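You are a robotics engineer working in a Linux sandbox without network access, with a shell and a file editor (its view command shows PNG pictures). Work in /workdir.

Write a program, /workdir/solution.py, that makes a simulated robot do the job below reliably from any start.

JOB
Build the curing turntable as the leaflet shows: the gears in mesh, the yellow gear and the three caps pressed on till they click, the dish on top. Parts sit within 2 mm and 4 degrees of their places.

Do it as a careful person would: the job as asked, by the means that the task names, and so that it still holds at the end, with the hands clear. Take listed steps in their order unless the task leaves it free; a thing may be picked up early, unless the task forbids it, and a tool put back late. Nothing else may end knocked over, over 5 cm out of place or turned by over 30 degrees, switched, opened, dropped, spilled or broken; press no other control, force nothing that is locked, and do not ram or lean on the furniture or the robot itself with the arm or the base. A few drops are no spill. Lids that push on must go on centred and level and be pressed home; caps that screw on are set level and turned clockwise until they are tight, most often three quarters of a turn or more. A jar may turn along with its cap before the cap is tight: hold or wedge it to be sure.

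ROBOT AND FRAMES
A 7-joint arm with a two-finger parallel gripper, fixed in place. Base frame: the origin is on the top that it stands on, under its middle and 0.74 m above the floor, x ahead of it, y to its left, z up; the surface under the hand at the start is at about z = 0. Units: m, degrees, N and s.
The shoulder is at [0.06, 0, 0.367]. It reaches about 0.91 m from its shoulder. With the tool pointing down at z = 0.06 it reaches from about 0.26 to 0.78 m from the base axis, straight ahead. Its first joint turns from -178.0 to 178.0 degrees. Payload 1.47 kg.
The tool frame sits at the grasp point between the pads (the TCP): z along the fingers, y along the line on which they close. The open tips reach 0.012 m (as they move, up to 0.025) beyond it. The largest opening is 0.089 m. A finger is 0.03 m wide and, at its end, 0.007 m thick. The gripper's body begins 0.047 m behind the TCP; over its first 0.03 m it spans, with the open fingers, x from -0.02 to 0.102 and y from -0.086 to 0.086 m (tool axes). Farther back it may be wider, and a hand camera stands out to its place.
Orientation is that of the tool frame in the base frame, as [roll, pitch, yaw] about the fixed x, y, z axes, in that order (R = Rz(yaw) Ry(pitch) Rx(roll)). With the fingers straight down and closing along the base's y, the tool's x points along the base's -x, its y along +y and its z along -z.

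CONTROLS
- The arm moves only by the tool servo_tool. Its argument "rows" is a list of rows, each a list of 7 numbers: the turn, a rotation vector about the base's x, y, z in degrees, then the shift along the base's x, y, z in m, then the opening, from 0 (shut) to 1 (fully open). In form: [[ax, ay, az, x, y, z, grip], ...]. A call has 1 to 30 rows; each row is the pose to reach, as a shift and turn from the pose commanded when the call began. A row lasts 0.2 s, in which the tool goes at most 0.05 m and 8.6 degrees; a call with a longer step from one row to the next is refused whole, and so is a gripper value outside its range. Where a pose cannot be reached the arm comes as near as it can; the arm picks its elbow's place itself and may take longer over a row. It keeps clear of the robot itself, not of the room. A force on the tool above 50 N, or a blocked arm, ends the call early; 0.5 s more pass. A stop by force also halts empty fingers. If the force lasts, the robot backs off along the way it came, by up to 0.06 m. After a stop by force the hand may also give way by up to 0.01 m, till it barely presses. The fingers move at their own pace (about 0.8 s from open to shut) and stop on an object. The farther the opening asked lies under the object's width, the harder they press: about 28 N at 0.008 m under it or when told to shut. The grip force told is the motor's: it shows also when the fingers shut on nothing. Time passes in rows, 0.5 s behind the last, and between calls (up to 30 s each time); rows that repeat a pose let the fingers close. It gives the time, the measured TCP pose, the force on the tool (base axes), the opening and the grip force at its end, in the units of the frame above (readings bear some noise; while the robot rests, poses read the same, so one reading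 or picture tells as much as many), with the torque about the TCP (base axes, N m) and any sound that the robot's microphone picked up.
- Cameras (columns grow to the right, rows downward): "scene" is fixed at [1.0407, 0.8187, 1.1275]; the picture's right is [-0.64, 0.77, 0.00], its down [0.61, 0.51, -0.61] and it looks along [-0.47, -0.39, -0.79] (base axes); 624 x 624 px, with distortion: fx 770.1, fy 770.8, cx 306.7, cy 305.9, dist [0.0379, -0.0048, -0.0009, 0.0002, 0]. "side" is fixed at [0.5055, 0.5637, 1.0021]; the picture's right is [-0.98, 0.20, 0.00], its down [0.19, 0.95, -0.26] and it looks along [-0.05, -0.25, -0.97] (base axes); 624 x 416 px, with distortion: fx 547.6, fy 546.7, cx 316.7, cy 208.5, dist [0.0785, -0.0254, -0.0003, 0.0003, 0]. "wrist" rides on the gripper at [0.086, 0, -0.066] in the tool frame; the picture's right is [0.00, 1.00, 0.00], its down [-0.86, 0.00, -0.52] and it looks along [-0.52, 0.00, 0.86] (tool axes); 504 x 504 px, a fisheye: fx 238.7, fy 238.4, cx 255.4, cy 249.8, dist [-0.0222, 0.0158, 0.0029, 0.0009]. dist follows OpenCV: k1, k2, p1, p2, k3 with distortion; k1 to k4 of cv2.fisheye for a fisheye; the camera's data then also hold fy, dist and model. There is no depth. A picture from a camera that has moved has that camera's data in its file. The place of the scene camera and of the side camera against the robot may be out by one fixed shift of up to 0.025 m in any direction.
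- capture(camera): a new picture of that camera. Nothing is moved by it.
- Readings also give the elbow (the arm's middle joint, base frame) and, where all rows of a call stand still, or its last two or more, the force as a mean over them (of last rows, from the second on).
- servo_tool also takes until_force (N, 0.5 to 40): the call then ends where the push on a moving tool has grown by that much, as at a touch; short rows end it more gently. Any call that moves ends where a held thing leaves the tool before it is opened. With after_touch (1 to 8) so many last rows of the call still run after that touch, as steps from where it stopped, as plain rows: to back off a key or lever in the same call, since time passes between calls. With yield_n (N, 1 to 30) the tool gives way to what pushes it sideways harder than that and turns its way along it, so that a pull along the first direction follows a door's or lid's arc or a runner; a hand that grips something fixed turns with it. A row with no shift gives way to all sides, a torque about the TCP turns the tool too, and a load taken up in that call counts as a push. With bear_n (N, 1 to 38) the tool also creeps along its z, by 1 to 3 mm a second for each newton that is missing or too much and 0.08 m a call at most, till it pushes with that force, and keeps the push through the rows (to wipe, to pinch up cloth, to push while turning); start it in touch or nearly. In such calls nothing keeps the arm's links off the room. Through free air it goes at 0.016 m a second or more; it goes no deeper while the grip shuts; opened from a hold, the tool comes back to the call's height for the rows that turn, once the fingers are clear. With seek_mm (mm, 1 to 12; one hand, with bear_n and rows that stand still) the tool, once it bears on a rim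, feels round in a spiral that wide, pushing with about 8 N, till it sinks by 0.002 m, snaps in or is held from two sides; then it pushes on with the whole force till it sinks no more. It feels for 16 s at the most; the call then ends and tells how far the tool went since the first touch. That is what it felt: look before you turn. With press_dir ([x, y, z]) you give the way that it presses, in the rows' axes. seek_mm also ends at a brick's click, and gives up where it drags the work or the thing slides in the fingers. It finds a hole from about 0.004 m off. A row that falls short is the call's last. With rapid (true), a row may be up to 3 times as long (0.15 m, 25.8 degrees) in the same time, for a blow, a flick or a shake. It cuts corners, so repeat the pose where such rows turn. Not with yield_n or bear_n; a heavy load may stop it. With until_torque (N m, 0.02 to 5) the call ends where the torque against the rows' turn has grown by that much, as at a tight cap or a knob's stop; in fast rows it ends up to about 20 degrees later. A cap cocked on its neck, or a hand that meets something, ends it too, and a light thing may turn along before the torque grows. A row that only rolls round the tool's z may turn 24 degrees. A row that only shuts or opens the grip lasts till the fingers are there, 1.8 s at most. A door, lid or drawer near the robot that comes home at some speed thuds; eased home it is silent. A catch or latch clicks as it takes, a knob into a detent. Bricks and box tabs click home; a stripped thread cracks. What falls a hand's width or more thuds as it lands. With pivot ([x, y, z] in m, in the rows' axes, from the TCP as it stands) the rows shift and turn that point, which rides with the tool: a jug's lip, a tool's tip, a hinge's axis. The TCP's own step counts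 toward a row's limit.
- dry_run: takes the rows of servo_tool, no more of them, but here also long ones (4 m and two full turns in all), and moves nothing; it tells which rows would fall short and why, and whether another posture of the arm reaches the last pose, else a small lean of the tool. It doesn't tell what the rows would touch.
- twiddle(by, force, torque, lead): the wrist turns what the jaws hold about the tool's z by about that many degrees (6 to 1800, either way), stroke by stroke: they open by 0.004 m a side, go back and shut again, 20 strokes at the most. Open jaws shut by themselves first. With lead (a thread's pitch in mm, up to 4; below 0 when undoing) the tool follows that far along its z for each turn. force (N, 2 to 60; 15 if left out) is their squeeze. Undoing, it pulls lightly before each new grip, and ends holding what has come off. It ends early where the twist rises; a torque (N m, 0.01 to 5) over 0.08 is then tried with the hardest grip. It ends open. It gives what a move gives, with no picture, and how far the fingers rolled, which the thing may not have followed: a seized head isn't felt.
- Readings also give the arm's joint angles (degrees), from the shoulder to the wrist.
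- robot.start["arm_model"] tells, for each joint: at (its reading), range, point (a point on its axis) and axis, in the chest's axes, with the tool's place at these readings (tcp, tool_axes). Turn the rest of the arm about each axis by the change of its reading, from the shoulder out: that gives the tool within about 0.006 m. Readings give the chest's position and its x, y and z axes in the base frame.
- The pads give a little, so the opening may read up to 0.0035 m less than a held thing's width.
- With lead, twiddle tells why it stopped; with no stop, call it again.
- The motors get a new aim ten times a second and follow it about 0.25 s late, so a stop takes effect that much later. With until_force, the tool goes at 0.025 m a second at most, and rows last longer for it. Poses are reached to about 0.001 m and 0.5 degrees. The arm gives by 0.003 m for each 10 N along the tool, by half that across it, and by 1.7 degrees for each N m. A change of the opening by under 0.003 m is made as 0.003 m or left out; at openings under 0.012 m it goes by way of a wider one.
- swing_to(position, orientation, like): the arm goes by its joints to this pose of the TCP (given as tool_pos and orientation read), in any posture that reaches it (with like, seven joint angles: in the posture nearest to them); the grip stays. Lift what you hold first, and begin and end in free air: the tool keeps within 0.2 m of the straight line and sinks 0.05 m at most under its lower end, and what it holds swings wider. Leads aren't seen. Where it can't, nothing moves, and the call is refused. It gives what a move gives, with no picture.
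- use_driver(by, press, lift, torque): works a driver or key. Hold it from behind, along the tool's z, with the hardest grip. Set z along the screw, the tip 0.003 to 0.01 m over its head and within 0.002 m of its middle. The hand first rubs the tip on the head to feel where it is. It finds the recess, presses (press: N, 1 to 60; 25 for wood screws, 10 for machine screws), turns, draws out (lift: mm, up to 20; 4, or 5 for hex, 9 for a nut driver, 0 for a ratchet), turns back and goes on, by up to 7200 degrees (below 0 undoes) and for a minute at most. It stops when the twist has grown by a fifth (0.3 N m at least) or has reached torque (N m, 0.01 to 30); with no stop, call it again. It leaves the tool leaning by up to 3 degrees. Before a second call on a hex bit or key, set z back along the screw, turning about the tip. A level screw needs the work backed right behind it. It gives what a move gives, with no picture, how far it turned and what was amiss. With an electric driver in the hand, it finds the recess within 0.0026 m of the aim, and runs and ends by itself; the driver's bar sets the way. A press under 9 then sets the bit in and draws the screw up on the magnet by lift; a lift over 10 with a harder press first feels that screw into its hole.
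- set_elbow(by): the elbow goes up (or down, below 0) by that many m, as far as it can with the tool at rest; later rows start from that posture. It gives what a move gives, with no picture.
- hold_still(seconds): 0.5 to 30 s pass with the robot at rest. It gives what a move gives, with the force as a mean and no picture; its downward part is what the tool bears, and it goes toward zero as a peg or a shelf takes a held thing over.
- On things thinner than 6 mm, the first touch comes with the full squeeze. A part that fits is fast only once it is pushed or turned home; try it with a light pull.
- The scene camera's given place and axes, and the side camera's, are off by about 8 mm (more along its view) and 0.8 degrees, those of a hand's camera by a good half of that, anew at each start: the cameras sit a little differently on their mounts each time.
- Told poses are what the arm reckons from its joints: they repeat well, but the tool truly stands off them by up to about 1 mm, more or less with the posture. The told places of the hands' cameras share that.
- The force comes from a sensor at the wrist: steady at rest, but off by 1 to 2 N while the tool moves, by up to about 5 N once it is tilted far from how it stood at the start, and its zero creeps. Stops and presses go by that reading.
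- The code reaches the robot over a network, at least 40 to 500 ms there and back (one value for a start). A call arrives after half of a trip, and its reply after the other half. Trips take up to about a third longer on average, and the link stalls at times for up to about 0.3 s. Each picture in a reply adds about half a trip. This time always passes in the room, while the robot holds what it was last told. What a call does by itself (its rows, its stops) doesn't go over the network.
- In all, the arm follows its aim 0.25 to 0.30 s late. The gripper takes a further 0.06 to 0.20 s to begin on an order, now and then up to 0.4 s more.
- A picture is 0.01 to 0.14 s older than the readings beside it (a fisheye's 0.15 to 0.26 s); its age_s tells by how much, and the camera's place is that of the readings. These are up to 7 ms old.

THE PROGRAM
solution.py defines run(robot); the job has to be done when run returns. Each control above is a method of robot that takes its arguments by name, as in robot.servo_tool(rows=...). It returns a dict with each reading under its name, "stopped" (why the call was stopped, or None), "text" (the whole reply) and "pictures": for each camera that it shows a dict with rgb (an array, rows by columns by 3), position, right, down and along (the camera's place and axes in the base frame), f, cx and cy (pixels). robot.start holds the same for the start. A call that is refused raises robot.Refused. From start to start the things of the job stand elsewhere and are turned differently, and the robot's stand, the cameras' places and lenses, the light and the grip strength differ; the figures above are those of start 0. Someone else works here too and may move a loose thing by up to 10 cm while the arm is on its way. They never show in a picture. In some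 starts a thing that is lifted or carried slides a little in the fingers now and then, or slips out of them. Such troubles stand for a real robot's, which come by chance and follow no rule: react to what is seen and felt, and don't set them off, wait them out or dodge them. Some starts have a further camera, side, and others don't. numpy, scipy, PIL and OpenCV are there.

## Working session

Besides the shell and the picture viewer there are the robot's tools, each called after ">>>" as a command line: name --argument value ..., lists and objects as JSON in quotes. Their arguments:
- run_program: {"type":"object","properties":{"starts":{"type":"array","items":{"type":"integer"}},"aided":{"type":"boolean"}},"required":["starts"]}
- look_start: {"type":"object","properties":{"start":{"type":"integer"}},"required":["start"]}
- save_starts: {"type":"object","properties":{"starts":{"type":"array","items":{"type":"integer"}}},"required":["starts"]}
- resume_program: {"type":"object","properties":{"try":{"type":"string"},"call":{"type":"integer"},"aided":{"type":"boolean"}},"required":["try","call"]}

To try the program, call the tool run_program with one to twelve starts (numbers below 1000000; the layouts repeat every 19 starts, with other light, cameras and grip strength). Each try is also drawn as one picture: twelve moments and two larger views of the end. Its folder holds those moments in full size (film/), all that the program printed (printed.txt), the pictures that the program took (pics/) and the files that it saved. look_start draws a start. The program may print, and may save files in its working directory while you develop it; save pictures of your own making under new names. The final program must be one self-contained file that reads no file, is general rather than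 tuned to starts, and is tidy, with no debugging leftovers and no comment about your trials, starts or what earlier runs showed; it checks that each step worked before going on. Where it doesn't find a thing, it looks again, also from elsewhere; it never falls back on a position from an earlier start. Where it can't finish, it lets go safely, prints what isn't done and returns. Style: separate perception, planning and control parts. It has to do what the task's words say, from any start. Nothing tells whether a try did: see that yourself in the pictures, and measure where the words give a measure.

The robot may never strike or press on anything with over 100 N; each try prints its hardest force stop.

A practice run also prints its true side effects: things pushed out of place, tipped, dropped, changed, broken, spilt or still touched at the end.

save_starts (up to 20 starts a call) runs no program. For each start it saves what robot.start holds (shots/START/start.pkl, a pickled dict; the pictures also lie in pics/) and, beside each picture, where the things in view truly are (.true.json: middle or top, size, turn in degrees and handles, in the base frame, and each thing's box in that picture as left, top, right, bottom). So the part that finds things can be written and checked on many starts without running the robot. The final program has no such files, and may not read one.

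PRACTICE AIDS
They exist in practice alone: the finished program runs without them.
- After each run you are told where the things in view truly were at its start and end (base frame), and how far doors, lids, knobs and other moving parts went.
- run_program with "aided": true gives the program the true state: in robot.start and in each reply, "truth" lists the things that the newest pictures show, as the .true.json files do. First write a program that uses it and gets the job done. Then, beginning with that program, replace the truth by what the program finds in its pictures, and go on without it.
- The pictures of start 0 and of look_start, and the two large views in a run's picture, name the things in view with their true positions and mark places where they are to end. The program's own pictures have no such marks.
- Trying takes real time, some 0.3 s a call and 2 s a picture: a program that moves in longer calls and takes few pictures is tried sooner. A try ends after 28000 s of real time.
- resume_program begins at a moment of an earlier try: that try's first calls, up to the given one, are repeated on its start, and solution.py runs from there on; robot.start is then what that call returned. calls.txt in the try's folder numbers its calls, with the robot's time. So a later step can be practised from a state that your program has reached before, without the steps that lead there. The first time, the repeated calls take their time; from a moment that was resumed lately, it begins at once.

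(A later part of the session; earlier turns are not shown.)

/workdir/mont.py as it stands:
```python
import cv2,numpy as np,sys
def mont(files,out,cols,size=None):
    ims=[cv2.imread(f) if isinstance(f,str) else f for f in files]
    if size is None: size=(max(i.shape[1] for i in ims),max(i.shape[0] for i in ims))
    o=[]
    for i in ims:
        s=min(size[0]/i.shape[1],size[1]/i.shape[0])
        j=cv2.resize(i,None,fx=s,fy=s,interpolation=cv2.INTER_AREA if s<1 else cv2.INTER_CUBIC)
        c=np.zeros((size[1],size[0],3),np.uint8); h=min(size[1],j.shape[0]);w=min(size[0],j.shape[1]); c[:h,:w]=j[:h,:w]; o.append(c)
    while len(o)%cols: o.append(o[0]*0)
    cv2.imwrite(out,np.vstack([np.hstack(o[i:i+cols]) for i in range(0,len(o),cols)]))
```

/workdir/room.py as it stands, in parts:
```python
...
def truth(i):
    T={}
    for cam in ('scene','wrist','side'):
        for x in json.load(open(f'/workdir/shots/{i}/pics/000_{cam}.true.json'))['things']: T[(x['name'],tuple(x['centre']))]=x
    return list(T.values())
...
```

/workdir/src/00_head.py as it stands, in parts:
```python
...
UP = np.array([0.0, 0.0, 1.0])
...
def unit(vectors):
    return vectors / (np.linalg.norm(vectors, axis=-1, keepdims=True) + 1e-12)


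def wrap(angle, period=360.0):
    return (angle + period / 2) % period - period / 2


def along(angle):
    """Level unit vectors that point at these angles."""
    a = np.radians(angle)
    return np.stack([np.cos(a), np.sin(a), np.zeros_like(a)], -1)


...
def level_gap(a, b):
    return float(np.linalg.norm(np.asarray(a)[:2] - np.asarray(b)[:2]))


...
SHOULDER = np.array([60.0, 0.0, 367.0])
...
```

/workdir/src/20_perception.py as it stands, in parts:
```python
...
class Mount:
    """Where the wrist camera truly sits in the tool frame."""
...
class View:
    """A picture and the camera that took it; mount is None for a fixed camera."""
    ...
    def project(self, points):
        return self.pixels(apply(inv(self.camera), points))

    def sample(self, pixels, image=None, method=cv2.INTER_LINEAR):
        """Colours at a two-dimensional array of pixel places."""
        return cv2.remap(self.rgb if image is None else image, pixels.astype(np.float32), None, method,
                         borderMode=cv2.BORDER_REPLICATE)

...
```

```bash
cd /workdir && cat lib.py exp2.py exp3.py pp.py room.py; ls runs; cat shots/0/*.true.json | head -80
```

```text
import pickle,glob,time,json
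_src=''.join(open(f).read() for f in sorted(glob.glob('/workdir/src/[0-9]*.py')))
import sys
exec(compile(_src,'all_src','exec'),globals())
open('/workdir/all_src','w').write(_src)
from mont import mont
np.set_printoptions(precision=2,suppress=True,linewidth=170)
def overlay(v,parts,others=(),k=6,pad=10,size=None,gam=.7):
    R=[(p,visible_edges(p,v,[*parts,*others])) for p in parts]
    uv=np.vstack([v.project(apply(p.pose,r[:,:3])) for p,r in R]+[v.project(p.middle)[None] for p in parts[:1]]); kind=np.concatenate([r[:,9] for p,r in R]+[[4]])
    a=np.clip(uv.min(0)-pad,0,490).astype(int); b=np.maximum(np.clip(uv.max(0)+pad,0,624).astype(int),a+10)
    if size: k=size/max(b-a)
    im=cv2.resize((255*(v.rgb[a[1]:b[1],a[0]:b[0],::-1]/255.)**gam).astype(np.uint8),None,fx=k,fy=k,interpolation=cv2.INTER_CUBIC)
    for u,c in zip((uv-a+.5)*k-.5,kind): cv2.circle(im,tuple((u*16).astype(int)),18,[(0,255,0),(255,255,0),(255,0,255),(0,255,255),(0,0,255)][int(c)],-1,cv2.LINE_AA,4)
    return im
def desc(p):
    return f"{p.shape.name} {p.middle} yaw {yaw_of(p.pose):.1f} tilt {tilt_of(p.pose):.1f}"
def desc(p):
    return f"{p.shape.name} {np.round(p.middle,2)} yaw {yaw_of(p.pose):.1f} tilt {tilt_of(p.pose):.1f}"
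def run(robot):
    try: run2(robot)
    finally: save()
def run2(robot):
    a=Arm(robot); m=Mount()
    def look(tag): return View(snap(a,tag),m,a.width)
    def tr(name,shape,i=0):
        t=[t for t in robot.start['truth'] if name in t['name']][i]
        return Part(shape,frame(np.array(t['centre'])*1000-shape.height/2*UP,t['yaw']*UP))
    base=tr('base',BASE); base.pose[2,3]=8
    b=base.middle*[1,1,0]; az=azimuth(b)
    a.travel(tool_pose(b+380*UP,az),380); show(a,'over')
    V=[]
    for rel,back in ((-110,25),(0,25),(110,25),(50,-30),(-50,-30)):
        a.travel(tool_pose(b-back*along(az+rel)+130*UP,az+rel),130); V.append(look('base')); show(a,'base')
    f=fit(V,{base:[5,5,0,0,0,5]},mount_slack=[5,5,5,1,1,1],windows=(14,10,7,5,4,3,2,1.5,1.5))[base]
    print(f,desc(base),(inv(NOMINAL_MOUNT)@m.pose)[:3,3],turn_between(np.eye(4),inv(NOMINAL_MOUNT)@m.pose))
    done=[]
    def pick(part,rel,depth,w):
        c=part.middle*[1,1,0]; h=azimuth(c)+rel; V=[]
        a.travel(tool_pose(c+40*along(h+180)+120*UP,h),130,w+14); V.append(look('far'))
        z=part.pose[2,3]+depth+tip_reach(w)
        a.move(tool_pose(c+(z+20)*UP,h)); V.append(look('near')); show(a,'near')
        print(fit(V,{part:[3,3,1,1,1,5]})[part],desc(part))
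        g=tool_pose(part.middle*[1,1,0]+z*UP,h)
        corr=a.aim[:3,3]-V[-1].tool[:3,3]; print('corr',corr)
        a.move(frame(corr)@g,step=5,until_force=4); show(a,'down')
        a.grip(0); show(a,'grip')
        v=look('gripped'); print(fit([v],{part:[2,2,.3,1,1,3]})[part],desc(part)); held=inv(v.tool)@part.pose; print('held',held[:3,3])
        a.move(lifted(a.aim,30),step=10); show(a,'lift')
        v=look('lifted'); part.pose=v.tool@held; print(fit([v],{part:[2,2,2,2,2,3]})[part],desc(part)); held=inv(v.tool)@part.pose; print('held',held[:3,3])
        return held
    def place(part,held,k,phase,seat,rel):
        axle=apply(base.pose,BASE.axles[k])*[1,1,0]
        h=az+rel if k==0 else bearing(axle-base.middle)
        if abs(wrap(h-az))>130: h+=180
        T=tool_pose((0,0,0),h)
        if phase is not None: T=spin(wrap(phase-yaw_of(T@held),30))@T
        T[:3,3]=axle+95*UP-(T@held)[:3,3]
        a.travel(T,130)
        for it in range(2):
            v=look('hover'); part.pose=v.tool@held
            f=fit([v],{part:[1,1,.5,1,1,3],base:[2,2,0,0,0,2]},done); held=inv(v.tool)@part.pose
            axle=apply(base.pose,BASE.axles[k]); e=(axle-part.pose[:3,3])*[1,1,0]
            print(f[part],f[base],desc(part),desc(base),'held',held[:3,3],'err',e)
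            a.move(frame(e)@a.aim)
        zoff=part.pose[2,3]-v.tool[2,3]
        a.move(lifted(a.aim,seat-1-(a.aim[2,3]+zoff)),step=1.5,rest=0,until_force=2); show(a,'touch'); print('bottom z',a.pose[2,3]+zoff)
        for i in range(16):
            a.move(lifted(a.aim,-1),rest=2); print('  z %.1f aim %.1f'%(a.pose[2,3]+zoff,a.aim[2,3]+zoff),a.force,a.reply['wrist_torque'],a.reply['width'],[x for x in a.reply['text'].split('\n') if x.split(':')[0] not in _STD],[k for k in a.reply if 'sound' in k or 'heard' in k])
            if a.force[2]>(36 if part.shape is not IDLER else 8) or a.reply['stopped']: break
        look('pressed')
        a.aim=a.aim; a.move(lifted(a.aim,a.pose[2,3]-a.aim[2,3]+a.force[2]*0.02)); show(a,'relax')
        a.grip(26); a.move(lifted(a.aim,35),step=10)
        v=look('after'); part.pose[:3,3]=axle*[1,1,0]+seat*UP
        f=fit([v],{part:[.2,.2,3,1,1,5],base:[2,2,0,0,0,2]},done); print(f[part],desc(part),desc(base),part.pose[:3,3]-apply(base.pose,BASE.axles[k]))
        done.append(part)
    y=tr('drive',DRIVE); held=pick(y,60,11,16); place(y,held,0,None,60.5,0)
    g=tr('idler',IDLER,2); held=pick(g,0,11,16)
    phi=bearing(apply(base.pose,BASE.axles[2])-base.middle); place(g,held,2,2*phi-yaw_of(y.pose)+15,60.5,0)
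    c=tr('cap',CAP,1); held=pick(c,0,2.5,14); place(c,held,2,None,78.5,0)
    a.move(lifted(a.aim,60)); look('end')
def run(robot):
    try: run2(robot)
    finally: save()
def run2(robot):
    a=Arm(robot); T={}
    def upd(r):
        for t in r.get('truth') or []: T[(t['name'],round(t['centre'][0]*30),round(t['centre'][1]*30))]=t
    upd(robot.start)
    p=robot.start['pictures']['scene']; c=(p['position']-p['along']*p['position'][2]/p['along'][2])*1000
    def over(c,z,tag,daz=0):
        az=azimuth(c)+daz; r=np.clip(level_gap(c,SHOULDER),330,560)
        a.travel(tool_pose(SHOULDER*[1,1,0]+r*along(az)+z*UP,az),z); snap(a,tag); upd(a.reply)
    for d in (-12,12): over(c,370,'lookout',d)
    get=lambda n:[t for t in T.values() if n in t['name']]
    C=lambda t:np.array(t['centre'])*[1000,1000,0]
    for n in ('dish','base','ring'): over(C(get(n)[0]),290,'over')
    b=C(get('base')[0]); az=azimuth(b)
    for rel,back in ((0,25),(-110,25),(-50,-30),(50,-30),(110,25)):
        a.travel(tool_pose(b-back*along(az+rel)+135*UP,az+rel),135); snap(a,'base')
    odd=[t for t in get('gear')+get('cap') if t['tilt'] and 'ring' not in t['name']][:1]+get('cap')[-1:]
    for t in odd:
        c=C(t); az=azimuth(c); r=level_gap(c,SHOULDER)
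        for rel in (-50,50):
            q=c-max(30,r-640)*along(az)
            a.travel(tool_pose(q+135*UP,az+rel),135); snap(a,'close'); LOG[-1]['target']=t
    LOG.append(dict(tag='truth',truth=list(T.values())))
    show(a,'end')
import sys,re
s=open(sys.argv[1]+'/printed.txt').read()
s=re.sub(r', spread=array\(\[.*?\]\)','',s,flags=re.S); s=re.sub(r'np.float64\((.*?)\)',r'\1',s); s=re.sub(r'(\d\.\d\d)\d+',r'\1',s); s=s.replace('the force on the tool changed by as much as was asked; the commanded pose now lies on the row\'s line, as far along as the tool got','touch').replace(' [] []','').replace('support=','')
print(re.sub(r'  +',' ',s))
import pickle,json,numpy as np,cv2
from mont import mont
def projr(p,X):
    R=np.array([p['right'],p['down'],p['along']]); Y=(X-p['position'])@R.T
    x,y=Y[...,0]/Y[...,2],Y[...,1]/Y[...,2]; k1,k2,p1,p2,k3=p['dist']; r2=x*x+y*y; g=1+r2*(k1+r2*(k2+r2*k3))
    return np.stack([p['cx']+p['f']*(x*g+2*p1*x*y+p2*(r2+2*x*x)),p['cy']+p['fy']*(y*g+p1*(r2+2*y*y)+2*p2*x*y)],-1)
def truth(i):
    T={}
    for cam in ('scene','wrist','side'):
        for x in json.load(open(f'/workdir/shots/{i}/pics/000_{cam}.true.json'))['things']: T[(x['name'],tuple(x['centre']))]=x
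    return list(T.values())
if __name__=='__main__':
  o=[]
  for i,cam,z in ((0,'scene',0),(0,'side',0.11),(9,'scene',0),(9,'scene',.1),(13,'scene',0),(13,'scene',.1)):
    s=pickle.load(open(f'shots/{i}/start.pkl','rb')); p=s['pictures'][cam]
    b=[x for x in truth(i) if 'kit' in x['name']][0]; a=np.radians(b['yaw']+180); U=np.array([np.cos(a),np.sin(a),0]); Vv=np.array([-U[1],U[0],0])
    u=np.linspace(-.6,.6,720); v=np.linspace(.3,-.45,450)
    X=np.r_[b['centre'][:2],z]+u[None,:,None]*U+v[:,None,None]*Vv
    uv=projr(p,X).astype(np.float32); im=cv2.remap(p['rgb'][...,::-1].copy(),uv[...,0],uv[...,1],cv2.INTER_LINEAR)
    for k in range(0,720,60): cv2.line(im,(k,0),(k,450),(0,255,0) if k==360 else (0,130,0),1)
    for k in range(0,450,60): cv2.line(im,(0,k),(720,k),(0,255,0) if k==180 else (0,130,0),1)
    r=-np.array(b['centre']); print(i,r@U,r@Vv,b['yaw']); cv2.circle(im,(int((r@U+.6)*600),int((.3-r@Vv)*600)),5,(0,0,255),-1)
    o.append(im)
  mont(o,'m1.png',2)
002_start0
003_start0
004_start0
005_start0
006_start13
006_start3
006_start5
006_start6
006_start8
006_start9cat: 'shots/0/*.true.json': No such file or directory
```

```bash
cd /workdir && cat mont.py && cat > v1.py <<'E'
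import pickle,sys,numpy as np
from mont import mont
o=[]
for s in (3,9):
    L=pickle.load(open(f'runs/006_start{s}/log.pkl','rb'))
    o+=[e['pic']['rgb'][...,::-1] for e in L if e['tag'] in('lookout','over')]+[L[5]['pic']['rgb'][...,::-1]]
mont(o,'m1.png',3)
E
python v1.py; cat shots/0/pics/000_scene.true.json | head -c 2500
```

```text
import cv2,numpy as np,sys
def mont(files,out,cols,size=None):
    ims=[cv2.imread(f) if isinstance(f,str) else f for f in files]
    if size is None: size=(max(i.shape[1] for i in ims),max(i.shape[0] for i in ims))
    o=[]
    for i in ims:
        s=min(size[0]/i.shape[1],size[1]/i.shape[0])
        j=cv2.resize(i,None,fx=s,fy=s,interpolation=cv2.INTER_AREA if s<1 else cv2.INTER_CUBIC)
        c=np.zeros((size[1],size[0],3),np.uint8); h=min(size[1],j.shape[0]);w=min(size[0],j.shape[1]); c[:h,:w]=j[:h,:w]; o.append(c)
    while len(o)%cols: o.append(o[0]*0)
    cv2.imwrite(out,np.vstack([np.hstack(o[i:i+cols]) for i in range(0,len(o),cols)]))
{"time_s": 0.0, "things": [{"name": "turntable base", "centre": [0.419, 0.243, 0.047], "size": [0.118, 0.118, 0.077], "yaw": -179.0, "tilt": 0, "foot_top_z": [0.008, 0.085], "box": [230, 245, 324, 333]}, {"name": "orange idler gear", "centre": [0.306, 0.405, 0.014], "size": [0.034, 0.034, 0.018], "yaw": -19.0, "tilt": 20, "foot_top_z": [-0.002, 0.03], "box": [378, 294, 398, 313]}, {"name": "orange idler gear", "centre": [0.241, 0.398, 0.016], "size": [0.034, 0.034, 0.018], "yaw": 70.0, "tilt": 29, "foot_top_z": [-0.002, 0.034], "box": [396, 268, 416, 288]}, {"name": "orange idler gear", "centre": [0.169, 0.371, 0.017], "size": [0.034, 0.034, 0.018], "yaw": -31.0, "tilt": 0, "foot_top_z": [0.008, 0.026], "box": [408, 240, 427, 256]}, {"name": "blue ring gear", "centre": [0.595, 0.227, 0.025], "size":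 [0.108, 0.108, 0.033], "yaw": -179.0, "tilt": 0, "foot_top_z": [0.008, 0.041], "box": [168, 319, 235, 384]}, {"name": "white drip dish", "centre": [0.245, 0.218, 0.02], "size": [0.114, 0.114, 0.023], "yaw": -179.0, "tilt": 0, "foot_top_z": [0.008, 0.031], "box": [298, 204, 359, 255]}, {"name": "yellow drive gear", "centre": [0.387, 0.338, 0.017], "size": [0.034, 0.034, 0.018], "yaw": 56.0, "tilt": 0, "foot_top_z": [0.008, 0.026], "box": [321, 303, 341, 321]}, {"name": "white axle cap", "centre": [0.466, 0.367, 0.014], "size": [0.014, 0.014, 0.011], "yaw": 128.0, "tilt": 0, "foot_top_z": [0.008, 0.019], "box": [312, 345, 320, 355]}, {"name": "white axle cap", "centre": [0.623, 0.353, 0.014], "size": [0.014, 0.014, 0.011], "yaw": -179.0, "tilt": 0, "foot_top_z": [0.008, 0.019], "box": [243, 403, 252, 413]}, {"name": "white axle cap", "centre": [0.793, 0.239, 0.006], "size": [0.014, 0.014, 0.011], "yaw": -137.0, "tilt": 0, "foot_top_z": [0.0, 0.011], "box": [115, 439, 126, 450]}, {"name": "turntable kit board", "centre": [0.419, 0.263, 0.004], "size": [0.56, 0.27, 0.008], "yaw": -179.0, "tilt": 0, "foot_top_z": [0.0, 0.008], "box": [118, 182, 435, 463]}, {"name": "turntable leaflet", "centre": [0.595, -0.014, 0.133], "size": [0.42, 0.193, 0.265], "yaw": -180.0, "tilt": 0, "foot_top_z": [0.0, 0.265], "box": [-15, 97, 225, 394]}]}
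```

View /workdir/m1.png

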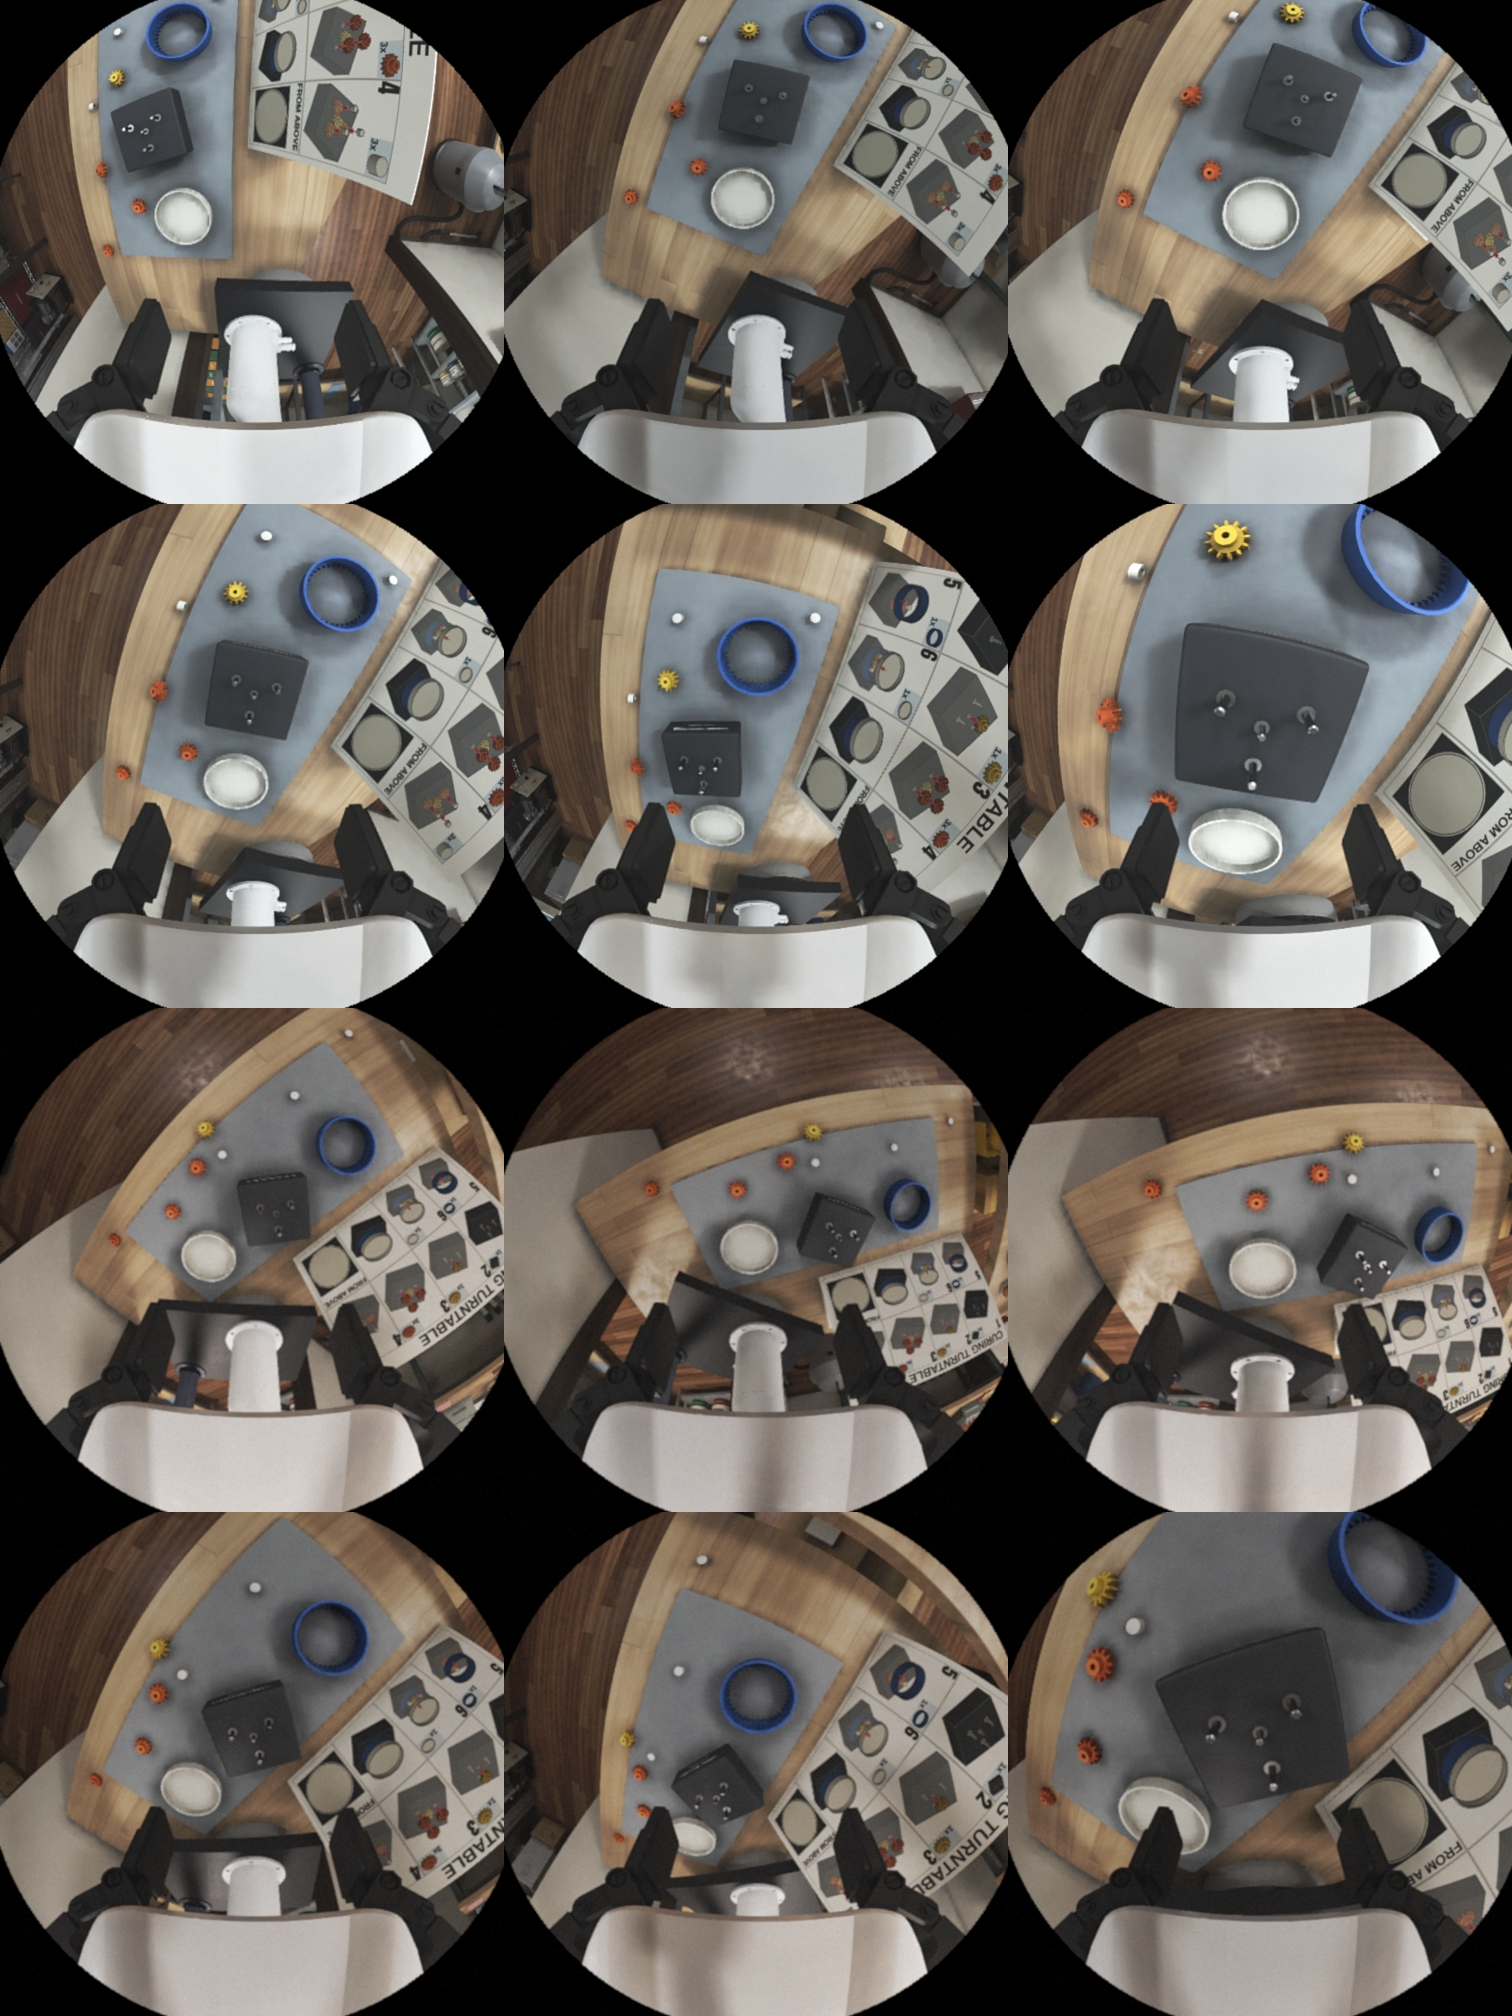

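View /workdir/start0/pics/000_scene.png

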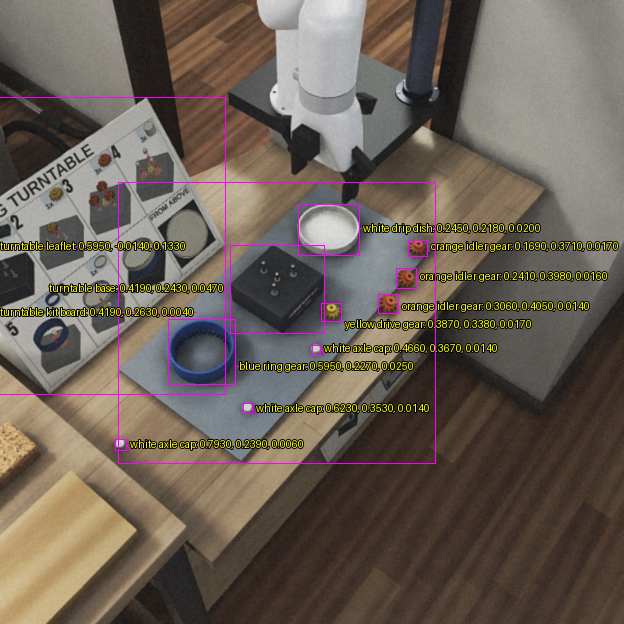

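```bash
cd /workdir && cat > v2.py <<'E'
from lib import *
from room import truth
for i in range(19):
    T=truth(i); b=[x for x in T if 'kit' in x['name']][0]; a=np.radians(b['yaw']+180); U=np.array([np.cos(a),np.sin(a),0]); V=np.array([-U[1],U[0],0]); c0=np.array(b['centre'])*1000
    s=f"{i:2d} bd{b['yaw']+180:4.0f} "
    for n,t in (('base','B'),('ring','R'),('dish','D'),('drive','Y'),('idler','O'),('cap','C')):
        for x in T:
            if n in x['name']:
                c=np.array(x['centre'])*1000
                s+=f"{t}({(c-c0)@U:.0f},{(c-c0)@V:.0f}|{level_gap(c,SHOULDER):.0f}{'/%d'%x['tilt'] if x['tilt'] else ''}{'' if t not in 'BRD' else ' y%d'%wrap(x['yaw']-b['yaw'])}) "
    print(s)
E
python v2.py
```

```text
 0 bd   1 B(-0,-20|434 y0) R(175,-39|581 y0) D(-175,-42|286 y0) Y(-31,76|470) O(-111,144|474/20) O(-176,138|437/29) O(-248,112|387) C(49,103|547) C(206,86|665) C(374,-31|771) 
 1 bd 268 B(-0,-20|439 y0) R(175,-42|594 y0) D(-175,-39|280 y0) Y(62,78|542) O(-74,127|467) O(-144,95|397) O(-202,134|397) C(59,129|568) C(206,83|670) C(252,83|711) 
 2 bd 270 B(25,-46|465 y-165) R(175,-40|609 y0) D(-175,-40|290 y0) Y(-15,122|516) O(-121,113|433) O(-324,135|356) O(-218,125|386) C(14,61|503) C(67,114|577) C(252,85|725) Traceback (most recent call last):
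  File "/workdir/v2.py", line 4, in <module>
    T=truth(i); b=[x for x in T if 'kit' in x['name']][0]; a=np.radians(b['yaw']+180); U=np.array([np.cos(a),np.sin(a),0]); V=np.array([-U[1],U[0],0]); c0=np.array(b['centre'])*1000
                  ~~~~~~~~~~~~~~~~~~~~~~~~~~~~~~~~~~~~^^^
IndexError: list index out of range
```

```bash
cd /workdir && cat > v2.py <<'E'
from lib import *
from room import truth
for i in range(3,19):
    T=truth(i); b=[x for x in T if 'kit' in x['name']]
    if b: b=b[0]; a=np.radians(b['yaw']+180); c0=np.array(b['centre'])*1000
    else:
        print(i,'no board',[x['name'] for x in T]); continue
    U=np.array([np.cos(a),np.sin(a),0]); V=np.array([-U[1],U[0],0])
    s=f"{i:2d} bd{b['yaw']+180:4.0f} "
    for n,t in (('base','B'),('ring','R'),('dish','D'),('drive','Y'),('idler','O'),('cap','C')):
        for x in T:
            if n in x['name']:
                c=np.array(x['centre'])*1000
                s+=f"{t}({(c-c0)@U:.0f},{(c-c0)@V:.0f}|{level_gap(c,SHOULDER):.0f}{'/%d'%x['tilt'] if x['tilt'] else ''}{'' if t not in 'BRD' else ' y%d'%wrap(x['yaw']-b['yaw'])}) "
    print(s)
E
python v2.py
```

```text
3 no board ['turntable base', 'orange idler gear', 'orange idler gear', 'orange idler gear', 'blue ring gear', 'white drip dish', 'yellow drive gear', 'white axle cap', 'white axle cap', 'white axle cap', 'turntable leaflet']
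 4 bd   0 B(-32,-28|349 y-81) R(175,-40|516 y0) D(-175,-41|250 y0) Y(10,104|474) O(-62,141|464/23) O(-127,129|425) O(-269,54|318) C(62,69|484) C(78,130|538) C(362,16|709) 
 5 bd 273 B(21,-25|379 y4) R(174,-40|516 y0) D(-175,-39|212 y0) Y(51,78|460) O(-70,135|413) O(-272,23|223) O(-178,106|332) C(-0,70|414) C(32,129|477) C(368,123|756) 
6 no board ['turntable base', 'orange idler gear', 'orange idler gear', 'orange idler gear', 'blue ring gear', 'white drip dish', 'yellow drive gear', 'white axle cap', 'white axle cap', 'white axle cap']
 7 bd 270 B(19,-35|463 y9) R(175,-40|609 y0) D(-175,-40|290 y0) Y(-46,91|472) O(-106,107|439) O(-321,109|331) O(-200,153|419/14) C(51,78|544) C(-9,82|496) C(252,85|725) 
 8 bd 359 B(0,-20|390 y0) R(175,-40|528 y0) D(-175,-40|259 y0) Y(13,140|514/26) O(-78,100|429) O(-333,123|390) O(-241,143|413/22) C(-13,81|451) C(89,115|545) C(322,48|699) 
 9 bd 315 B(-2,-49|280 y-33) R(175,-40|435 y0) D(-175,-40|192 y0) Y(6,144|434/20) O(-56,104|369) O(-320,144|385) O(-158,80|313) C(160,85|490) C(-6,88|380) C(330,123|650) 
10 bd 315 B(24,-25|315 y13) R(175,-40|435 y0) D(-175,-40|192 y0) Y(16,140|435/27) O(-100,142|388/22) O(-313,86|328) O(-321,150|391) C(-11,69|362) C(206,85|527) C(375,74|665) 
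11 bd 267 B(18,-7|459 y33) R(175,-41|592 y0) D(-175,-40|280 y0) Y(77,126|581) O(-69,126|472) O(-156,124|416) O(-223,112|372) C(161,85|628) C(25,122|537) C(374,30|802) 
12 bd 270 B(0,-20|364 y0) R(175,-40|514 y0) D(-175,-40|217 y0) Y(61,75|468) O(-85,123|402) O(-312,49|259) O(-176,85|324) C(-28,111|427) C(206,85|594) C(252,85|635) 
13 bd 270 B(12,26|399 y-2) R(175,-40|514 y0) D(-175,-40|217 y0) Y(42,124|485) O(-88,98|380) O(-340,115|326) O(-149,116|364) C(160,85|555) C(-2,134|462) C(252,85|635) 
14 bd 270 B(15,-42|457 y-74) R(175,-40|609 y0) D(-175,-40|290 y0) Y(11,105|526) O(-116,115|438) O(-278,104|341) O(-271,44|290) C(160,85|642) C(-48,122|491) C(244,154|748) 
15 no board ['turntable base', 'orange idler gear', 'orange idler gear', 'orange idler gear', 'blue ring gear', 'white drip dish', 'yellow drive gear', 'white axle cap', 'white axle cap', 'white axle cap']
16 bd 271 B(-18,18|376 y88) R(175,-41|523 y0) D(-175,-39|221 y0) Y(64,145|519/19) O(-109,91|363) O(-302,38|242) O(-293,157|362) C(160,84|561) C(206,83|601) C(336,48|704) 
17 no board ['turntable base', 'orange idler gear', 'orange idler gear', 'orange idler gear', 'blue ring gear', 'white drip dish', 'yellow drive gear', 'white axle cap', 'white axle cap', 'white axle cap']
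18 bd 315 B(0,-20|293 y0) R(175,-42|430 y0) D(-175,-40|179 y0) Y(31,107|407) O(-62,117|366) O(-322,161|388) O(-149,66|288) C(161,83|483) C(207,83|519) C(252,83|557) 
```

```bash
cd /workdir && cat > v3.py <<'E'
from lib import *
for s in (3,5,6,8,9,13):
    L=pickle.load(open(f'runs/006_start{s}/log.pkl','rb')); T=L[-1]['truth']
    V=[View(e['pic'],Mount(),88.7) for e in L if e['tag']=='over']
    print('start',s)
    for n,k in (('drive',2),('idler',2),('cap',1)):
        out=[]
        for t in [t for t in T if n in t['name']]:
            c=np.array(t['centre'])*1000
            v=min(V,key=lambda v:level_gap(v.eye,c)); u=v.project(c).round().astype(int)
            P=v.rgb[u[1]-7:u[1]+8,u[0]-7:u[0]+8].reshape(-1,3)
            key=P.min(1) if n=='cap' else (P[:,0]-P[:,2])/(P.sum(1)+30)
            out.append(np.median(P[np.argsort(-key)[:40]],0).astype(int))
        print(' ',n,*out)
    v=V[1]; hsv=cv2.cvtColor(v.rgb/255,cv2.COLOR_RGB2HSV)
    b=np.array([t for t in T if 'base' in t['name']][0]['centre'])*1000; r=np.array([t for t in T if 'ring' in t['name']][0]['centre'])*1000;d=np.array([t for t in T if 'dish' in t['name']][0]['centre'])*1000
    U=unit((r-d)*[1,1,0]); W=np.cross(UP,U); o=(r+d)/2*[1,1,0]
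    f=lambda P,v=v:np.median(v.sample(v.project(P)[None])[0],0).astype(int)
    print('  base',f(b*[1,1,0]+59*UP+45*along(np.arange(0,360,20.))),'ring',f(r*[1,1,0]+30*UP+51*along(np.arange(0,360,20.)),V[2]),'dish',f(d+30*along(np.arange(0,360,20.)),V[0]),'board',f(o+W*110+U*np.linspace(-250,250,30)[:,None]+8*UP),'wood',f(o+W*205+U*np.linspace(-250,250,30)[:,None]),'floor',f(o+W*300+U*np.linspace(-100,250,30)[:,None]))
E
python v3.py
```

```text
start 3
  drive [170 145  54]
  idler [158  76  46] [174  85  50] [164  78  43]
  cap [233 235 231] [230 234 232] [242 244 243]
  base [59 62 65] ring [ 50  75 132] dish [217 220 216] board [115 115 121] wood [181 160 125] floor [86 69 55]
start 5
  drive [110  91  32]
  idler [143  69  39] [134  63  36] [145  67  38]
  cap [208 207 205] [218 217 213] [212 210 206]
  base [48 50 53] ring [ 49  71 115] dish [199 199 194] board [117 128 137] wood [167 147 122] floor [103  81  64]
start 6
  drive [132 107  33]
  idler [181  91  55] [171  80  46] [171  77  44]
  cap [210 209 207] [247 246 243] [238 234 232]
  base [57 57 59] ring [ 60  93 157] dish [220 219 215] board [141 144 147] wood [182 163 134] floor [101  74  62]
start 8
  drive [143 112  37]
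  idler [186  94  54] [165  77  40] [172  81  46]
  cap [238 240 236] [220 220 217] [217 216 212]
  base [57 58 61] ring [ 49  72 107] dish [226 226 220] board [138 145 152] wood [185 167 139] floor [90 69 55]
start 9
  drive [155 128  53]
  idler [157  73  43] [140  62  34] [157  75  43]
  cap [180 177 174] [187 184 179] [178 173 168]
  base [47 47 47] ring [47 58 88] dish [198 192 183] board [107 108 108] wood [155 131  99] floor [72 53 42]
start 13
  drive [127 110  42]
  idler [164  86  52] [142  69  39] [169  90  52]
  cap [200 205 202] [206 210 205] [223 228 225]
  base [49 51 52] ring [ 60  86 123] dish [197 202 197] board [124 133 133] wood [177 165 132] floor [101  80  66]
```

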